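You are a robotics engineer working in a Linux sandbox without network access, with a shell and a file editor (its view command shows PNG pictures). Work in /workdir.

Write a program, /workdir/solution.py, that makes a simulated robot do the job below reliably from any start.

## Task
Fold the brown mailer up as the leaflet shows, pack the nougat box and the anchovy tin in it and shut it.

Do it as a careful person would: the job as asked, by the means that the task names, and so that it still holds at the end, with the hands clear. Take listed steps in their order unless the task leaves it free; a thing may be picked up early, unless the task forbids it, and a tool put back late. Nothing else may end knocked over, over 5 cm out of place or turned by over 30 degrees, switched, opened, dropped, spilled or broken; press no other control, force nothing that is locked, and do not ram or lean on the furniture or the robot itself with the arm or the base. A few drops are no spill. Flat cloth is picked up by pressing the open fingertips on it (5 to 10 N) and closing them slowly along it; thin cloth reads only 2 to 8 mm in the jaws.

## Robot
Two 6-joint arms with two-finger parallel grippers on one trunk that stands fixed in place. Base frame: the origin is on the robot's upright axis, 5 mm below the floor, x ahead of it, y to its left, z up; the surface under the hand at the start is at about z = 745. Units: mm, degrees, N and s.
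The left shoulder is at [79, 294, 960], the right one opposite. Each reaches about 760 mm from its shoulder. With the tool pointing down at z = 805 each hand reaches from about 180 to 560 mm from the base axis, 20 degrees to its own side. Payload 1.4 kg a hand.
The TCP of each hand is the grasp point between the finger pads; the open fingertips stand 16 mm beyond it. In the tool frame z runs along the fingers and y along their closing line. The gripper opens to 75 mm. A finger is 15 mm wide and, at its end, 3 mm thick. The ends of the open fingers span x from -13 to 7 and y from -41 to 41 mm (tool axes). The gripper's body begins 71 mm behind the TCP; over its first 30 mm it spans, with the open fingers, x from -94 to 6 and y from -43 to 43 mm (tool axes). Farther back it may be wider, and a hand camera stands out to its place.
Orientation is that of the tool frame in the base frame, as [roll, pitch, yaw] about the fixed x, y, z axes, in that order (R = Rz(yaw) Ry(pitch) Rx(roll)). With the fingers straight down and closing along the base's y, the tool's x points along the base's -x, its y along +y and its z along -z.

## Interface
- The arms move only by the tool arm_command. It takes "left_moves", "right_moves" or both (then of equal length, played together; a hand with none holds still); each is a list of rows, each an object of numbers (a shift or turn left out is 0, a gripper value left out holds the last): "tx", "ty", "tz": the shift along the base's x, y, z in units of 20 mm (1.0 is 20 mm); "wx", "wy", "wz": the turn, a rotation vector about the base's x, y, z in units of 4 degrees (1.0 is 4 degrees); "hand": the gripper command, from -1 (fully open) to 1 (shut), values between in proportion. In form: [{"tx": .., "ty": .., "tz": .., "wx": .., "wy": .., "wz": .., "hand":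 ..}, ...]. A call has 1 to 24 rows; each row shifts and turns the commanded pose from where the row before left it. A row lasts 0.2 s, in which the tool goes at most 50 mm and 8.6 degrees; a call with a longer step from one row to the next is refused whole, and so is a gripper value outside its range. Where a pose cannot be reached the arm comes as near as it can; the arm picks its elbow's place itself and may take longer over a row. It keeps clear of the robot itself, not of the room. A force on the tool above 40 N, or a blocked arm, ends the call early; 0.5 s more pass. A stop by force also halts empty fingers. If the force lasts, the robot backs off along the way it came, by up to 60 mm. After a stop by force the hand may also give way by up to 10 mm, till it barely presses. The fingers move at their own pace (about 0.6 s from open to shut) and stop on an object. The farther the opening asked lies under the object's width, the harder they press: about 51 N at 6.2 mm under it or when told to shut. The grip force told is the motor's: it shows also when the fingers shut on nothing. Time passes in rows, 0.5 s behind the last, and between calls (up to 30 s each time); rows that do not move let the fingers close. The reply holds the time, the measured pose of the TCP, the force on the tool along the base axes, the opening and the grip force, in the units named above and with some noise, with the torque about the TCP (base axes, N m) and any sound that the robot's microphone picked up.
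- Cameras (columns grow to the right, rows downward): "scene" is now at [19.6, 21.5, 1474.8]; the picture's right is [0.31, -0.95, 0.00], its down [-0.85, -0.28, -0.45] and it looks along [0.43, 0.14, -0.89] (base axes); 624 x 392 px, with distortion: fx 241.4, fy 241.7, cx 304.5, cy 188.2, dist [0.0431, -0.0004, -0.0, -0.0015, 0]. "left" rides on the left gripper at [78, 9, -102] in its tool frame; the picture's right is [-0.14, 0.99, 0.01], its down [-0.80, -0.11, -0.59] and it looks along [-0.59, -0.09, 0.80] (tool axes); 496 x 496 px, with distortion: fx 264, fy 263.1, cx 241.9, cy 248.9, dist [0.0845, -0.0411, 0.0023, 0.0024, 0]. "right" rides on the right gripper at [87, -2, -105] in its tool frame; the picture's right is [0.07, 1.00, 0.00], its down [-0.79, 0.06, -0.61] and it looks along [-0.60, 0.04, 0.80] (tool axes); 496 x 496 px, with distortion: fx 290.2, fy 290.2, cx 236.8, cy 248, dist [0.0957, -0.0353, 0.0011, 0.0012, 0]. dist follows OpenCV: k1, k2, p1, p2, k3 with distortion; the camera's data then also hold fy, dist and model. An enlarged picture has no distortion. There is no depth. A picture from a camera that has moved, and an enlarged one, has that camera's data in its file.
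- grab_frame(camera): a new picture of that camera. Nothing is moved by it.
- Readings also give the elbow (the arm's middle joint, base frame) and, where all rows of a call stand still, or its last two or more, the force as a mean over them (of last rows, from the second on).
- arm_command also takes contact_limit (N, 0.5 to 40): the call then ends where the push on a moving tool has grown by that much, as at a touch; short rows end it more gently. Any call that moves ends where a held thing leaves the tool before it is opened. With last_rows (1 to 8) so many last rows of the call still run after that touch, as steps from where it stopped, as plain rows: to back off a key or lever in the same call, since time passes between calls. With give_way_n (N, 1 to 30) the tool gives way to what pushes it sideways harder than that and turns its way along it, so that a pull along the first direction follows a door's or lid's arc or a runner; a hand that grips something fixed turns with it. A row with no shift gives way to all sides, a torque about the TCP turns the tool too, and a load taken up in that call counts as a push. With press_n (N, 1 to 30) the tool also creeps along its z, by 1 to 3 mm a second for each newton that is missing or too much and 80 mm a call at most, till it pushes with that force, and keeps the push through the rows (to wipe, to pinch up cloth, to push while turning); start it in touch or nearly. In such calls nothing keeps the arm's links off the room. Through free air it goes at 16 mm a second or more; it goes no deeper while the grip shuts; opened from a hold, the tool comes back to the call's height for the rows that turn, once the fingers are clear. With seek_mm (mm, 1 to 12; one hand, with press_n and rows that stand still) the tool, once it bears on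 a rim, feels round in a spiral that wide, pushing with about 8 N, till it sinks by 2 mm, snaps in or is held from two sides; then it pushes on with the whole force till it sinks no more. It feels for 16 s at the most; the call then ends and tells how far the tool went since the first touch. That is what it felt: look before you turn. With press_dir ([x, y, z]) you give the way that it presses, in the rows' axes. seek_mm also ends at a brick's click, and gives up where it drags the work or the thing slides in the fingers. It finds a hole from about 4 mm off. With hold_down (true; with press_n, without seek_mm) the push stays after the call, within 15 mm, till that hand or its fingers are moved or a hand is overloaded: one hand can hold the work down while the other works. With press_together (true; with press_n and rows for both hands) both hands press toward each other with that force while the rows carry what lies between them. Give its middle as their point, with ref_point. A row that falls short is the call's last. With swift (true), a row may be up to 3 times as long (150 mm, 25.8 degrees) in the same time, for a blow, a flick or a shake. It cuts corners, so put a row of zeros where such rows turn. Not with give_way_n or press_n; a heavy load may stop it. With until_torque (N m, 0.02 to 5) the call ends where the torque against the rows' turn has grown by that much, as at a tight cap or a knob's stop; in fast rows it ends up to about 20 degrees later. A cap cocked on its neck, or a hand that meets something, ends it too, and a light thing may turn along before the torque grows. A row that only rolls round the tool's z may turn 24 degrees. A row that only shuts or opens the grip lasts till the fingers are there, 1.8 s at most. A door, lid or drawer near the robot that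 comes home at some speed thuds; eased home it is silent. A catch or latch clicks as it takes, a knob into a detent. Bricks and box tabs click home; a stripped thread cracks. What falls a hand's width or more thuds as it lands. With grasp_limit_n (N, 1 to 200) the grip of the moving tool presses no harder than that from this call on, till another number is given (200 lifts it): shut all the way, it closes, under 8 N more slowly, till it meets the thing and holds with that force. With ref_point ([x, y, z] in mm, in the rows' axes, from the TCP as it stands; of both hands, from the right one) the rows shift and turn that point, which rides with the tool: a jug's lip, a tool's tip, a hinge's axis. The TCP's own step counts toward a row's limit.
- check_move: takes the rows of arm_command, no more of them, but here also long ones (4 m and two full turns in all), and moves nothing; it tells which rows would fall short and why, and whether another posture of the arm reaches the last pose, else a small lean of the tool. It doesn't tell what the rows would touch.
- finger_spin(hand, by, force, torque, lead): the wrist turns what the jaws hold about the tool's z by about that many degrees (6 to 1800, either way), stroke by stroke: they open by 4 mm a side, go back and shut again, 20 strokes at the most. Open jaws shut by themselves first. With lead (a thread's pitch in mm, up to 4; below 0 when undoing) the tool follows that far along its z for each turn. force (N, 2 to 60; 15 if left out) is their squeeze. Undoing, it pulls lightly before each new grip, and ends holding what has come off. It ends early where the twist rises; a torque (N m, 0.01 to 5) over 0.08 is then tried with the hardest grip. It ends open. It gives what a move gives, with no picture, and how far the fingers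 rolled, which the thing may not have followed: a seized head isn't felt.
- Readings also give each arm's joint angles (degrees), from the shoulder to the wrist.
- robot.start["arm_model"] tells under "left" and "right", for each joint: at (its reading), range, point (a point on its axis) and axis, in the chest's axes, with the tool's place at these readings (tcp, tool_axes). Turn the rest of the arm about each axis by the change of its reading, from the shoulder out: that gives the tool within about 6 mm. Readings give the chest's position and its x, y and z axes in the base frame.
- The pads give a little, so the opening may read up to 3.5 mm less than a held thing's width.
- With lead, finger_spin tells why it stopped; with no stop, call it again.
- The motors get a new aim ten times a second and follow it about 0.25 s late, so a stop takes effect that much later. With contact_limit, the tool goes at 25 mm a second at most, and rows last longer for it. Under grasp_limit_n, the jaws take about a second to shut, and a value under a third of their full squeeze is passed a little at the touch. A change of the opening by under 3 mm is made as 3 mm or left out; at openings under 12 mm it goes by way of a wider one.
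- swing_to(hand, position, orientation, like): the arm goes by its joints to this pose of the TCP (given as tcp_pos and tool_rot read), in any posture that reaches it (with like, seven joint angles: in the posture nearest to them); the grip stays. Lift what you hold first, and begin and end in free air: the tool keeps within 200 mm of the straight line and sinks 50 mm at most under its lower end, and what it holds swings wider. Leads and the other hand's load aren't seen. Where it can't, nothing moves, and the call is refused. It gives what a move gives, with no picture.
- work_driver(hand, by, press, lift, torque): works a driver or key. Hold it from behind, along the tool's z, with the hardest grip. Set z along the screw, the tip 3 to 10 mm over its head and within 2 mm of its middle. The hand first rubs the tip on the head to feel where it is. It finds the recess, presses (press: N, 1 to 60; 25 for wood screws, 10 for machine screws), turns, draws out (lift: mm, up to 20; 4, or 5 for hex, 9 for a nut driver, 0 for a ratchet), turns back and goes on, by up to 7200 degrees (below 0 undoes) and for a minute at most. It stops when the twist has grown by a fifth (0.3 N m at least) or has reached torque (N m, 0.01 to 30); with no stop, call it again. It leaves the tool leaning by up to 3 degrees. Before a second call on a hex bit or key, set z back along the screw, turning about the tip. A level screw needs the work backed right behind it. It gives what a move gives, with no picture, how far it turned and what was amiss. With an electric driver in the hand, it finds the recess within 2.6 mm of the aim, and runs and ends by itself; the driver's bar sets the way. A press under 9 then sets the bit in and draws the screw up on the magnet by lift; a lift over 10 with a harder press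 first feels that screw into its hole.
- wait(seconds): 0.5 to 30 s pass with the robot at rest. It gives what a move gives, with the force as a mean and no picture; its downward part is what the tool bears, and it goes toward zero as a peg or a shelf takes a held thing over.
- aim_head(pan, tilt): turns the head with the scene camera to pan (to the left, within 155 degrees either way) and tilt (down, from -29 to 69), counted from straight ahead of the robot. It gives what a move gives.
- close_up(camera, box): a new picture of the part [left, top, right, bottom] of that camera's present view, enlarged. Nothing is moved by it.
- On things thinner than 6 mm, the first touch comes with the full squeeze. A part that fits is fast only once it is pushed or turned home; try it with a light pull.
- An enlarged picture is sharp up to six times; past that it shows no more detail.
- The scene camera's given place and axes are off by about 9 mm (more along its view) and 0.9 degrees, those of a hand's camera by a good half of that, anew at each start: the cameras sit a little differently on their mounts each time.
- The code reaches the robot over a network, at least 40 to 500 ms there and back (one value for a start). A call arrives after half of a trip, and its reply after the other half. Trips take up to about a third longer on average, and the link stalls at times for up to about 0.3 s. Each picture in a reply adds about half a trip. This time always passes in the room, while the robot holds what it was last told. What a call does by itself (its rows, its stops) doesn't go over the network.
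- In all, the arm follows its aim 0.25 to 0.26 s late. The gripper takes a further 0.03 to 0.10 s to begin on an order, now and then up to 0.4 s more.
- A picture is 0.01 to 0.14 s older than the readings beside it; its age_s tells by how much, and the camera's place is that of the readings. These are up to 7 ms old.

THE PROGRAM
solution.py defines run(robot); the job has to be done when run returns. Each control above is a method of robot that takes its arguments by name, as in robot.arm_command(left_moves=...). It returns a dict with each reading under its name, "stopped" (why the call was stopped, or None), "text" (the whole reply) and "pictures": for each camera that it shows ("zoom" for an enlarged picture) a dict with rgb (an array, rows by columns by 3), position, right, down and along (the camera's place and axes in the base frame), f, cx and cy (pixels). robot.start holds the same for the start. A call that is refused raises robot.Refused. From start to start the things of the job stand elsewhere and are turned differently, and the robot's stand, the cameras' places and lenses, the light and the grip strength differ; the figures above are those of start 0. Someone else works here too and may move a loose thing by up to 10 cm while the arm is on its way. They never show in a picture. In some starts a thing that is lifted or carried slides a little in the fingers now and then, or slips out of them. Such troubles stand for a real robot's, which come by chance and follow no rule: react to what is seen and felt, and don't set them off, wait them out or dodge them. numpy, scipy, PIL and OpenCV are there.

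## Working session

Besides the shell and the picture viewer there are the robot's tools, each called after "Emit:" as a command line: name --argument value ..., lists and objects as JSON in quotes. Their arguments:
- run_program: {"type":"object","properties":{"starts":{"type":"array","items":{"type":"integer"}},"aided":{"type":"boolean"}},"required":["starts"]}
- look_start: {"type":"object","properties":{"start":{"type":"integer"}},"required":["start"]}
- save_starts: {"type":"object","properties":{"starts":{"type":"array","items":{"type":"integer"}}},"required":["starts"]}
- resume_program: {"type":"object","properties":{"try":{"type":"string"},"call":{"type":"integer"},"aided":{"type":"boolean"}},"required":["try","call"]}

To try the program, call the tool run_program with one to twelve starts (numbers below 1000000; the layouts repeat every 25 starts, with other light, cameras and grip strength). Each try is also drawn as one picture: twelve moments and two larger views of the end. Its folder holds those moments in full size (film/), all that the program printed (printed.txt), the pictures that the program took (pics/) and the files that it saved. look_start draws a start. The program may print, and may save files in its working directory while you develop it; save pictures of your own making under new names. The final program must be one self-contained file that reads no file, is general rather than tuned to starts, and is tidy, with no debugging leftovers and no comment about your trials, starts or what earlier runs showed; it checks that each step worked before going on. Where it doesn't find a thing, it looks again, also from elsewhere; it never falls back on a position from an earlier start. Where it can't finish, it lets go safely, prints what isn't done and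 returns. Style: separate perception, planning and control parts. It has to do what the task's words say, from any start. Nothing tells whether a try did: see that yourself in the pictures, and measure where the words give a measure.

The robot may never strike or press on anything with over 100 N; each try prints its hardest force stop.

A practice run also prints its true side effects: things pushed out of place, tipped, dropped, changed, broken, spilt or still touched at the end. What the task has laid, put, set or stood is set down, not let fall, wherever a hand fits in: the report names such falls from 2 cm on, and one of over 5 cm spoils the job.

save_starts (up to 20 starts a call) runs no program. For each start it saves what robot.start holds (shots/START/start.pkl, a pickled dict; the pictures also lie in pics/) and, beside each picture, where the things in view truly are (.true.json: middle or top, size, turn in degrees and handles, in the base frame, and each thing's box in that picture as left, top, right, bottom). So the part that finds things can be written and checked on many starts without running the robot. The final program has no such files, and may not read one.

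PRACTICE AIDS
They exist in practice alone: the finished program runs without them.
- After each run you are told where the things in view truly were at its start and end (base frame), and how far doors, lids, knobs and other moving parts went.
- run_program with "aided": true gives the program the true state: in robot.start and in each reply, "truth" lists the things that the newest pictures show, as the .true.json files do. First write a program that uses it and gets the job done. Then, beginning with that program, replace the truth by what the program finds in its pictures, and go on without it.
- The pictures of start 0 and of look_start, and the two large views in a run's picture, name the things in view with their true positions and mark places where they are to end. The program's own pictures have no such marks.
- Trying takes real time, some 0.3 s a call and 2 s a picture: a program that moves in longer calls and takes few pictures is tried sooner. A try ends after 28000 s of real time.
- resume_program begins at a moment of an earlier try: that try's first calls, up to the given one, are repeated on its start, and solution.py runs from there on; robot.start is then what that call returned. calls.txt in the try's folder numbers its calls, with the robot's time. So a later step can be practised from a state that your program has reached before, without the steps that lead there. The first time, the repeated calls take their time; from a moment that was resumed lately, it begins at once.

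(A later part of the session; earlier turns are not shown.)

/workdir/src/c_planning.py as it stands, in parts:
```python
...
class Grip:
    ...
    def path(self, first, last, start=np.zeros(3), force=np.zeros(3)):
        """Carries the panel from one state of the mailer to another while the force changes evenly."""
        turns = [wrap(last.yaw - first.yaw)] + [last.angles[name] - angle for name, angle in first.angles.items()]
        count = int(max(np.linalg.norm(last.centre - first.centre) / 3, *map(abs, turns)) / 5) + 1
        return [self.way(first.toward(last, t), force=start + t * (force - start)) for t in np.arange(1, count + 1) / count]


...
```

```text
truly, parts that move: brown mailer left inner wall turns from 90 (shut) to 0 (open) degrees: 0 at the start, 0 to 107.5 on the way, 86.3 at the end; brown mailer left wall top turns from 90 (shut) to 0 (open) degrees: 0 at the start, 0 to 99.6 on the way, 93 at the end; brown mailer left front ear turns from 90 (shut) to 0 (open) degrees: -0 at the start, -75.2 to 144.3 on the way, 89.5 at the end; brown mailer left outer wall turns from 90 (shut) to 0 (open) degrees: -0 at the start, -0 to 90.4 on the way, 89.6 at the end; brown mailer left back ear turns from 90 (shut) to 0 (open) degrees: 0 at the start, -71.9 to 150.8 on the way, 89.5 at the end; brown mailer right front ear turns from 90 (shut) to 0 (open) degrees: -0 at the start, -75.2 to 152.7 on the way, 89.5 at the end; brown mailer front wall turns from 90 (shut) to 0 (open) degrees: 0 at the start, 0 to 160.1 on the way, 89.2 at the end; brown mailer right outer wall turns from 90 (shut) to 0 (open) degrees: -0 at the start, -0 to 90.4 on the way, 89.5 at the end
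The mailer is folded, packed and shut.

start 9024: the program ran to its end; ended at 1446 s after 664 calls; force stops 1, the hardest at 40 N; side effects: none; picture: runs/098_start9024/film.png
truly, at the start (base frame, mm): brown mailer middle [464.0, 58.0, 735.0], turned -61.0 degrees; nougat box middle [554.0, 356.0, 742.0], turned 30.0 degrees; brown mailer inside top [468.0, 60.0, 736.0], turned -61.0 degrees; anchovy tin middle [545.0, -338.0, 743.0], turned -48.0 degrees; steel barrel middle [253.0, 708.0, 781.0], turned -41.0 degrees; brown mailer left inner wall middle [372.0, 226.0, 735.0], turned to 0.0 degrees (shut 90.0, open 0.0); piston middle [158.0, 754.0, 758.0], turned -70.0 degrees; brown mailer left wall top middle [388.0, 197.0, 735.0], turned to 0.0 degrees (shut 90.0, open 0.0); brown mailer left outer wall middle [405.0, 167.0, 735.0], turned to -0.0 degrees (shut 90.0, open 0.0)
truly, at the end (base frame, mm): brown mailer middle [419.0, -2.0, 735.0], turned 0.0 degrees; nougat box middle [420.0, -1.0, 745.0], turned 0.0 degrees; brown mailer left front ear middle [328.0, -33.0, 764.0], turned to 89.5 degrees (shut 90.0, open 0.0); brown mailer left wall top middle [328.0, -2.0, 796.0], turned to 93.0 degrees (shut 90.0, open 0.0); brown mailer front wall middle [418.0, -57.0, 765.0], turned to 89.2 degrees (shut 90.0, open 0.0); brown mailer tuck flap middle [418.0, -54.0, 764.0], turned to 88.3 degrees (shut 90.0, open 0.0); brown mailer left lid wing middle [337.0, -1.0, 771.0], turned to 90.9 degrees (shut 90.0, open 0.0); brown mailer left outer wall middle [325.0, -2.0, 766.0], turned to 89.6 degrees (shut 90.0, open 0.0); brown mailer left inner wall middle [332.0, -2.0, 766.0], turned to 86.3 degrees (shut 90.0, open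 0.0); brown mailer lid middle [419.0, -2.0, 794.0], turned to 91.3 degrees (shut 90.0, open 0.0); brown mailer right front ear middle [509.0, -34.0, 764.0], turned to 89.5 degrees (shut 90.0, open 0.0); brown mailer back wall middle [419.0, 51.0, 766.0], turned to 91.3 degrees (shut 90.0, open 0.0); brown mailer right wall top middle [509.0, -3.0, 796.0], turned to 92.7 degrees (shut 90.0, open 0.0); brown mailer right lid wing middle [499.0, -2.0, 771.0], turned to 93.4 degrees (shut 90.0, open 0.0); brown mailer right inner wall middle [505.0, -3.0, 766.0], turned to 86.6 degrees (shut 90.0, open 0.0); brown mailer right outer wall middle [512.0, -3.0, 766.0], turned to 89.6 degrees (shut 90.0, open 0.0)
truly, parts that move: brown mailer left inner wall turns from 90 (shut) to 0 (open) degrees: 0 at the start, 0 to 110.4 on the way, 86.3 at the end; brown mailer left wall top turns from 90 (shut) to 0 (open) degrees: 0 at the start, 0 to 99.7 on the way, 93 at the end; brown mailer left outer wall turns from 90 (shut) to 0 (open) degrees: -0 at the start, -0.1 to 90.4 on the way, 89.6 at the end; brown mailer left front ear turns from 90 (shut) to 0 (open) degrees: -0 at the start, -76.1 to 148 on the way, 89.5 at the end; brown mailer left back ear turns from 90 (shut) to 0 (open) degrees: 0 at the start, -74.1 to 148.2 on the way, 89.5 at the end; brown mailer left lid wing turns from 90 (shut) to 0 (open) degrees: 0 at the start, 0 to 157 on the way, 90.9 at the end; brown mailer front wall turns from 90 (shut) to 0 (open) degrees: 0 at the start, 0 to 160.4 on the way, 89.2 at the end; brown mailer back wall turns from 90 (shut) to 0 (open) degrees: -0 at the start, -0.1 to 159.7 on the way, 91.3 at the end
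The mailer is folded, packed and shut.
```

```bash
cd /workdir && for d in runs/098_start*; do echo "${d##*start}: $(cat $d/printed.txt | tr '\n' ' ' | cut -c1-200)"; done
```

```text
9001: The mailer is folded, packed and shut. 
9003: The mailer is folded, packed and shut. 
9004: The mailer is folded, packed and shut. 
9005: The mailer is folded, packed and shut. 
9007: The mailer is folded, packed and shut. 
9008: The mailer is folded, packed and shut. 
9010: The mailer is folded, packed and shut. 
9012: The mailer is folded, packed and shut. 
9013: The mailer is folded, packed and shut. 
9016: The mailer is folded, packed and shut. 
9019: The mailer is folded, packed and shut. 
9024: The mailer is folded, packed and shut. 
```

```bash
cd /workdir && cmp solution.py bak/final_098.py && echo same && wc -l solution.py && ls -d runs/098_* && ls runs/098_start9012 && ls runs/098_start9012/pics | tail -30
```

```text
same
2096 solution.py
runs/098_start9001
runs/098_start9003
runs/098_start9004
runs/098_start9005
runs/098_start9007
runs/098_start9008
runs/098_start9010
runs/098_start9012
runs/098_start9013
runs/098_start9016
runs/098_start9019
runs/098_start9024
calls.txt
film
film.png
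pics
printed.txt
solution.py
575_zoom.json
575_zoom.png
586_zoom.json
586_zoom.png
625_zoom.json
625_zoom.png
636_zoom.json
636_zoom.png
648_zoom.json
648_zoom.png
658_zoom.json
658_zoom.png
666_zoom.json
666_zoom.png
677_zoom.json
677_zoom.png
682_left.json
682_left.png
702_zoom.json
702_zoom.png
704_zoom.json
704_zoom.png
708_right.json
708_right.png
729_zoom.json
729_zoom.png
731_zoom.json
731_zoom.png
760_zoom.json
760_zoom.png
```

```bash
cd /workdir && for d in runs/098_start*; do echo "== $d"; cat $d/printed.txt | tail -8; done
```

```text
== runs/098_start9001
The mailer is folded, packed and shut.
== runs/098_start9003
The mailer is folded, packed and shut.
== runs/098_start9004
The mailer is folded, packed and shut.
== runs/098_start9005
The mailer is folded, packed and shut.
== runs/098_start9007
The mailer is folded, packed and shut.
== runs/098_start9008
The mailer is folded, packed and shut.
== runs/098_start9010
The mailer is folded, packed and shut.
== runs/098_start9012
The mailer is folded, packed and shut.
== runs/098_start9013
The mailer is folded, packed and shut.
== runs/098_start9016
The mailer is folded, packed and shut.
== runs/098_start9019
The mailer is folded, packed and shut.
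== runs/098_start9024
The mailer is folded, packed and shut.
```

```bash
cd /workdir && cat > /tmp/mont.py <<'E'
import glob, cv2, numpy as np, os
def mont(idx, out):
    tiles=[]
    for d in sorted(glob.glob('runs/098_start*')):
        fs=sorted(glob.glob(d+'/pics/*_zoom.png'), key=lambda f:int(os.path.basename(f).split('_')[0]))
        im=cv2.imread(fs[idx])
        h,w=im.shape[:2]
        s=min(440/w,380/h)
        im=cv2.resize(im,(int(w*s),int(h*s)),interpolation=cv2.INTER_AREA)
        t=np.zeros((380,440,3),np.uint8); t[:im.shape[0],:im.shape[1]]=im
        cv2.putText(t,d[-4:]+' '+os.path.basename(fs[idx]),(5,20),0,0.6,(0,255,255),2)
        tiles.append(t)
    cv2.imwrite(out,np.vstack([np.hstack(tiles[i:i+4]) for i in range(0,12,4)]))
mont(-2,'/tmp/m098_packed.png'); mont(-1,'/tmp/m098_shut.png')
E
python3 /tmp/mont.py
```

```text
(no output)
```

View /tmp/m098_packed.png

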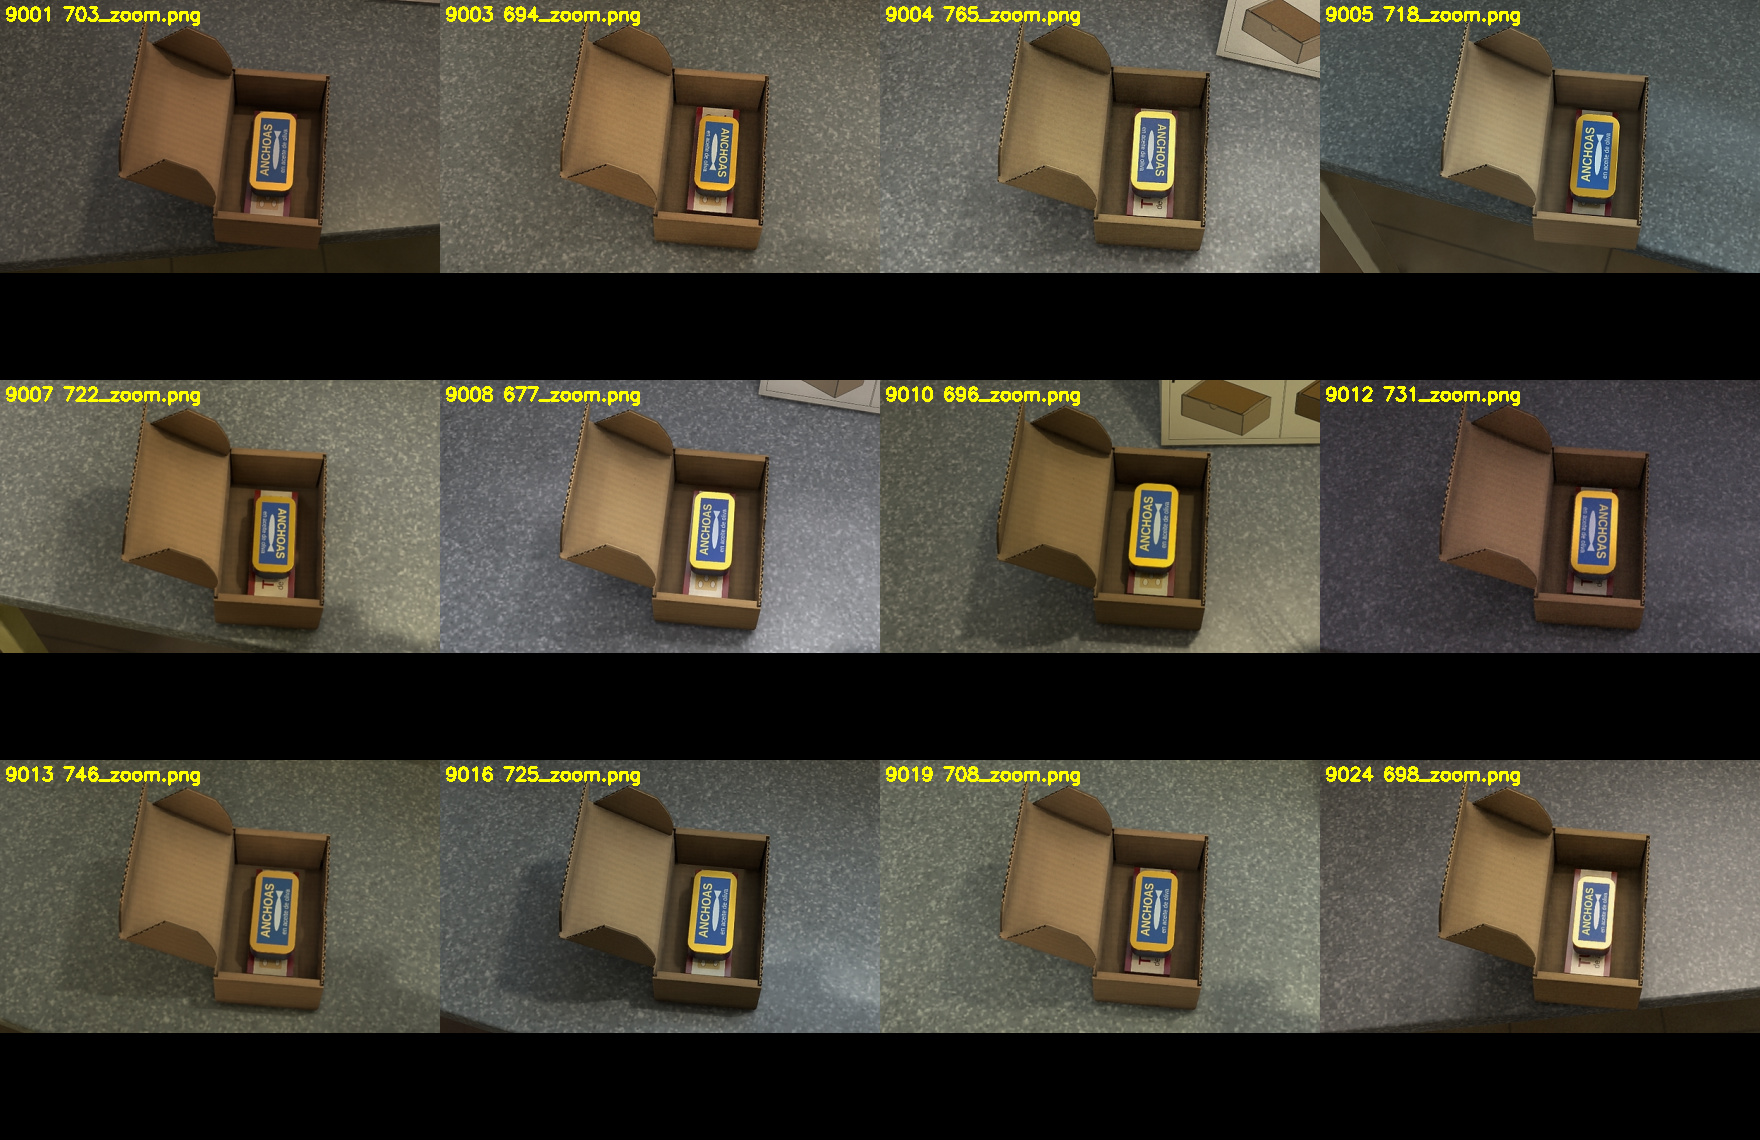

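View /tmp/m098_shut.png

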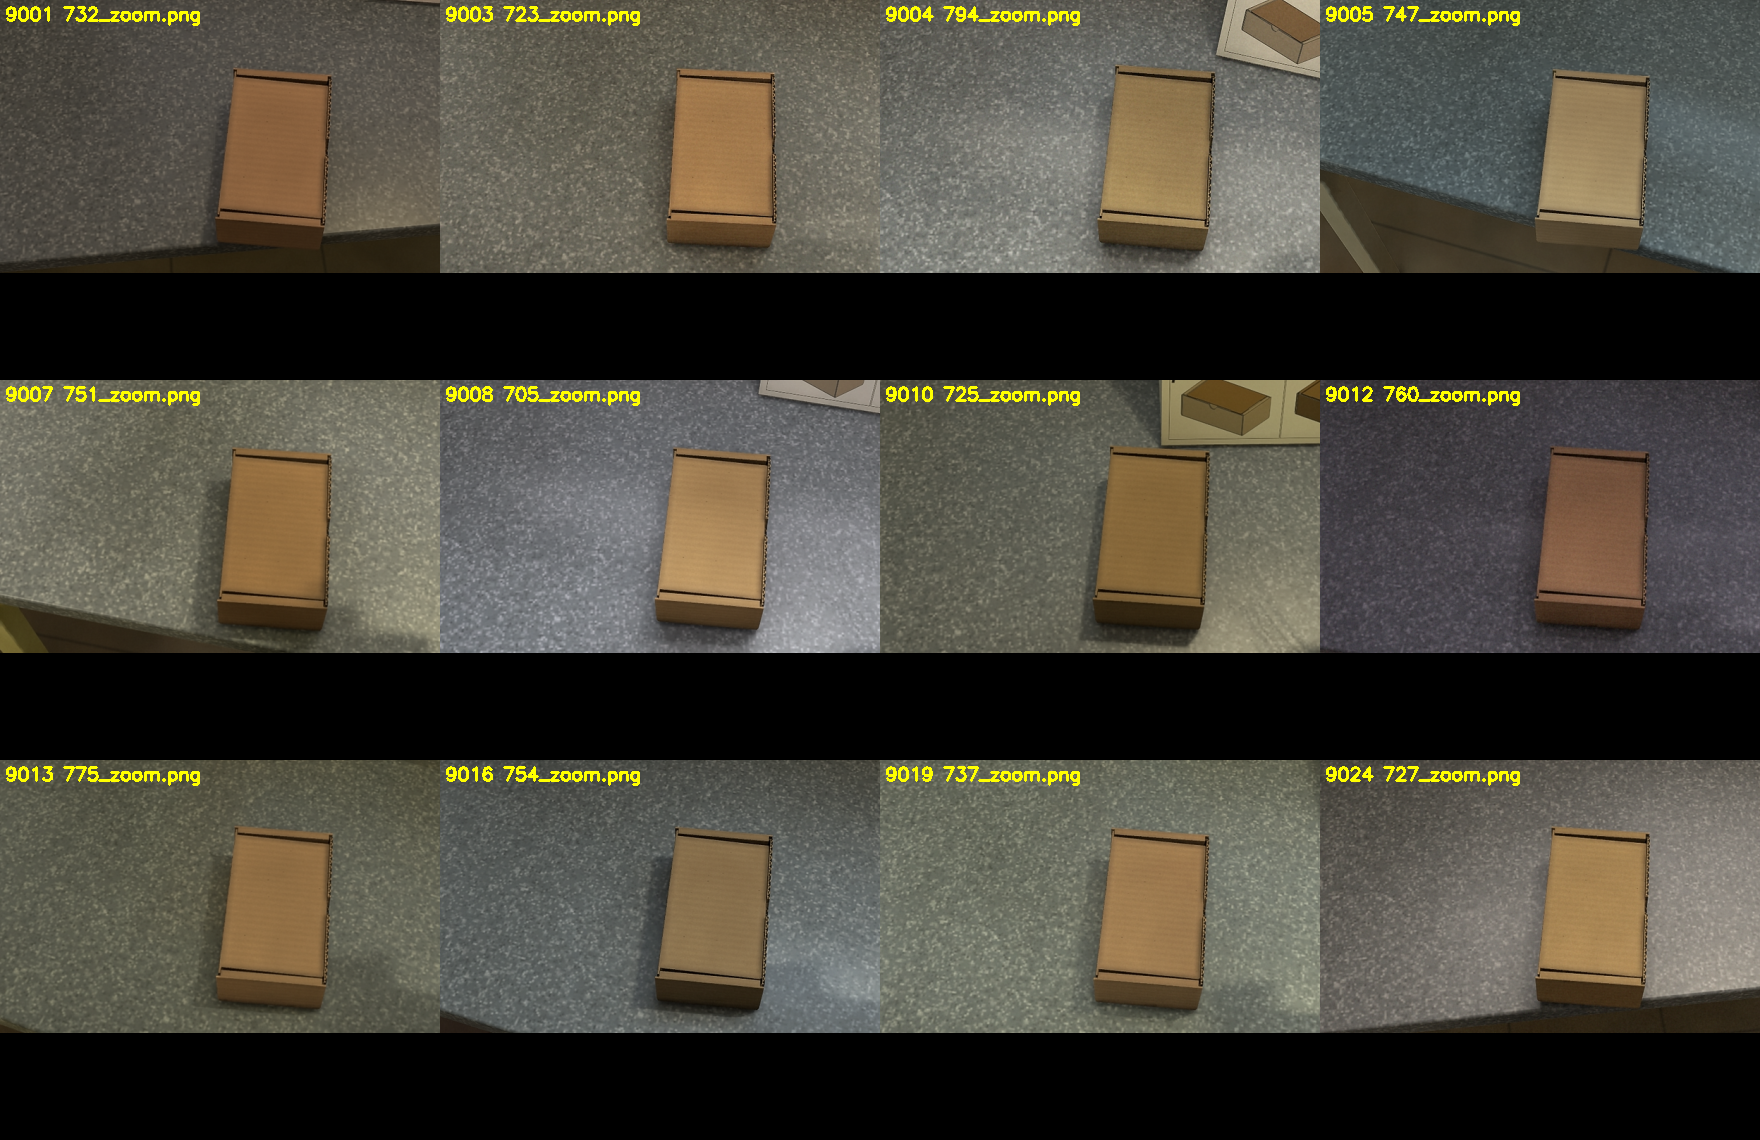

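```bash
cd /workdir && cmp solution.py bak/final_098.py && cmp solution.py runs/098_start9012/solution.py && echo "solution.py is the one run in 098"; head -5 runs/098_start9012/calls.txt | cut -c1-300; for d in runs/098_start*; do echo "== $d $(wc -l < $d/calls.txt)"; grep -n -i -E "slip|left the|leaves|thud|force|blocked|refus" $d/calls.txt | cut -c1-220 | head -12; done
```

```text
solution.py is the one run in 098
1 1.2 s aim_head
2 2.6 s swing_to
3 4.2 s swing_to
4 7.2 s arm_command
5 7.4 s grab_frame
== runs/098_start9001 670
== runs/098_start9003 663
== runs/098_start9004 732
== runs/098_start9005 686
== runs/098_start9007 688
== runs/098_start9008 644
== runs/098_start9010 664
== runs/098_start9012 698
== runs/098_start9013 714
== runs/098_start9016 693
== runs/098_start9019 676
== runs/098_start9024 664
```

```bash
cd /workdir && grep -n -E "open\(|pickle|imwrite|imread|np\.(save|load)|truth|DEBUG|TODO" solution.py; echo "--- imports"; grep -n -E "^(import|from) " solution.py; echo "--- prints"; grep -n "print(" solution.py; python3 -m py_compile solution.py && echo compiles
```

```text
--- imports
6:import re
7:from contextlib import suppress
8:from dataclasses import dataclass, field, replace
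9:from itertools import product
11:import cv2
12:import numpy as np
13:from scipy import ndimage
14:from scipy.optimize import least_squares
15:from scipy.spatial import cKDTree
16:from scipy.spatial.transform import Rotation
--- prints
2068:            print(f"The {side} side stands, but its tabs were not heard to click.")
2094:            print(f"Stopped: {trouble}. Not done: {'; '.join(name for name, _ in steps[index:])}.")
2096:    print("The mailer is folded, packed and shut.")
compiles
```

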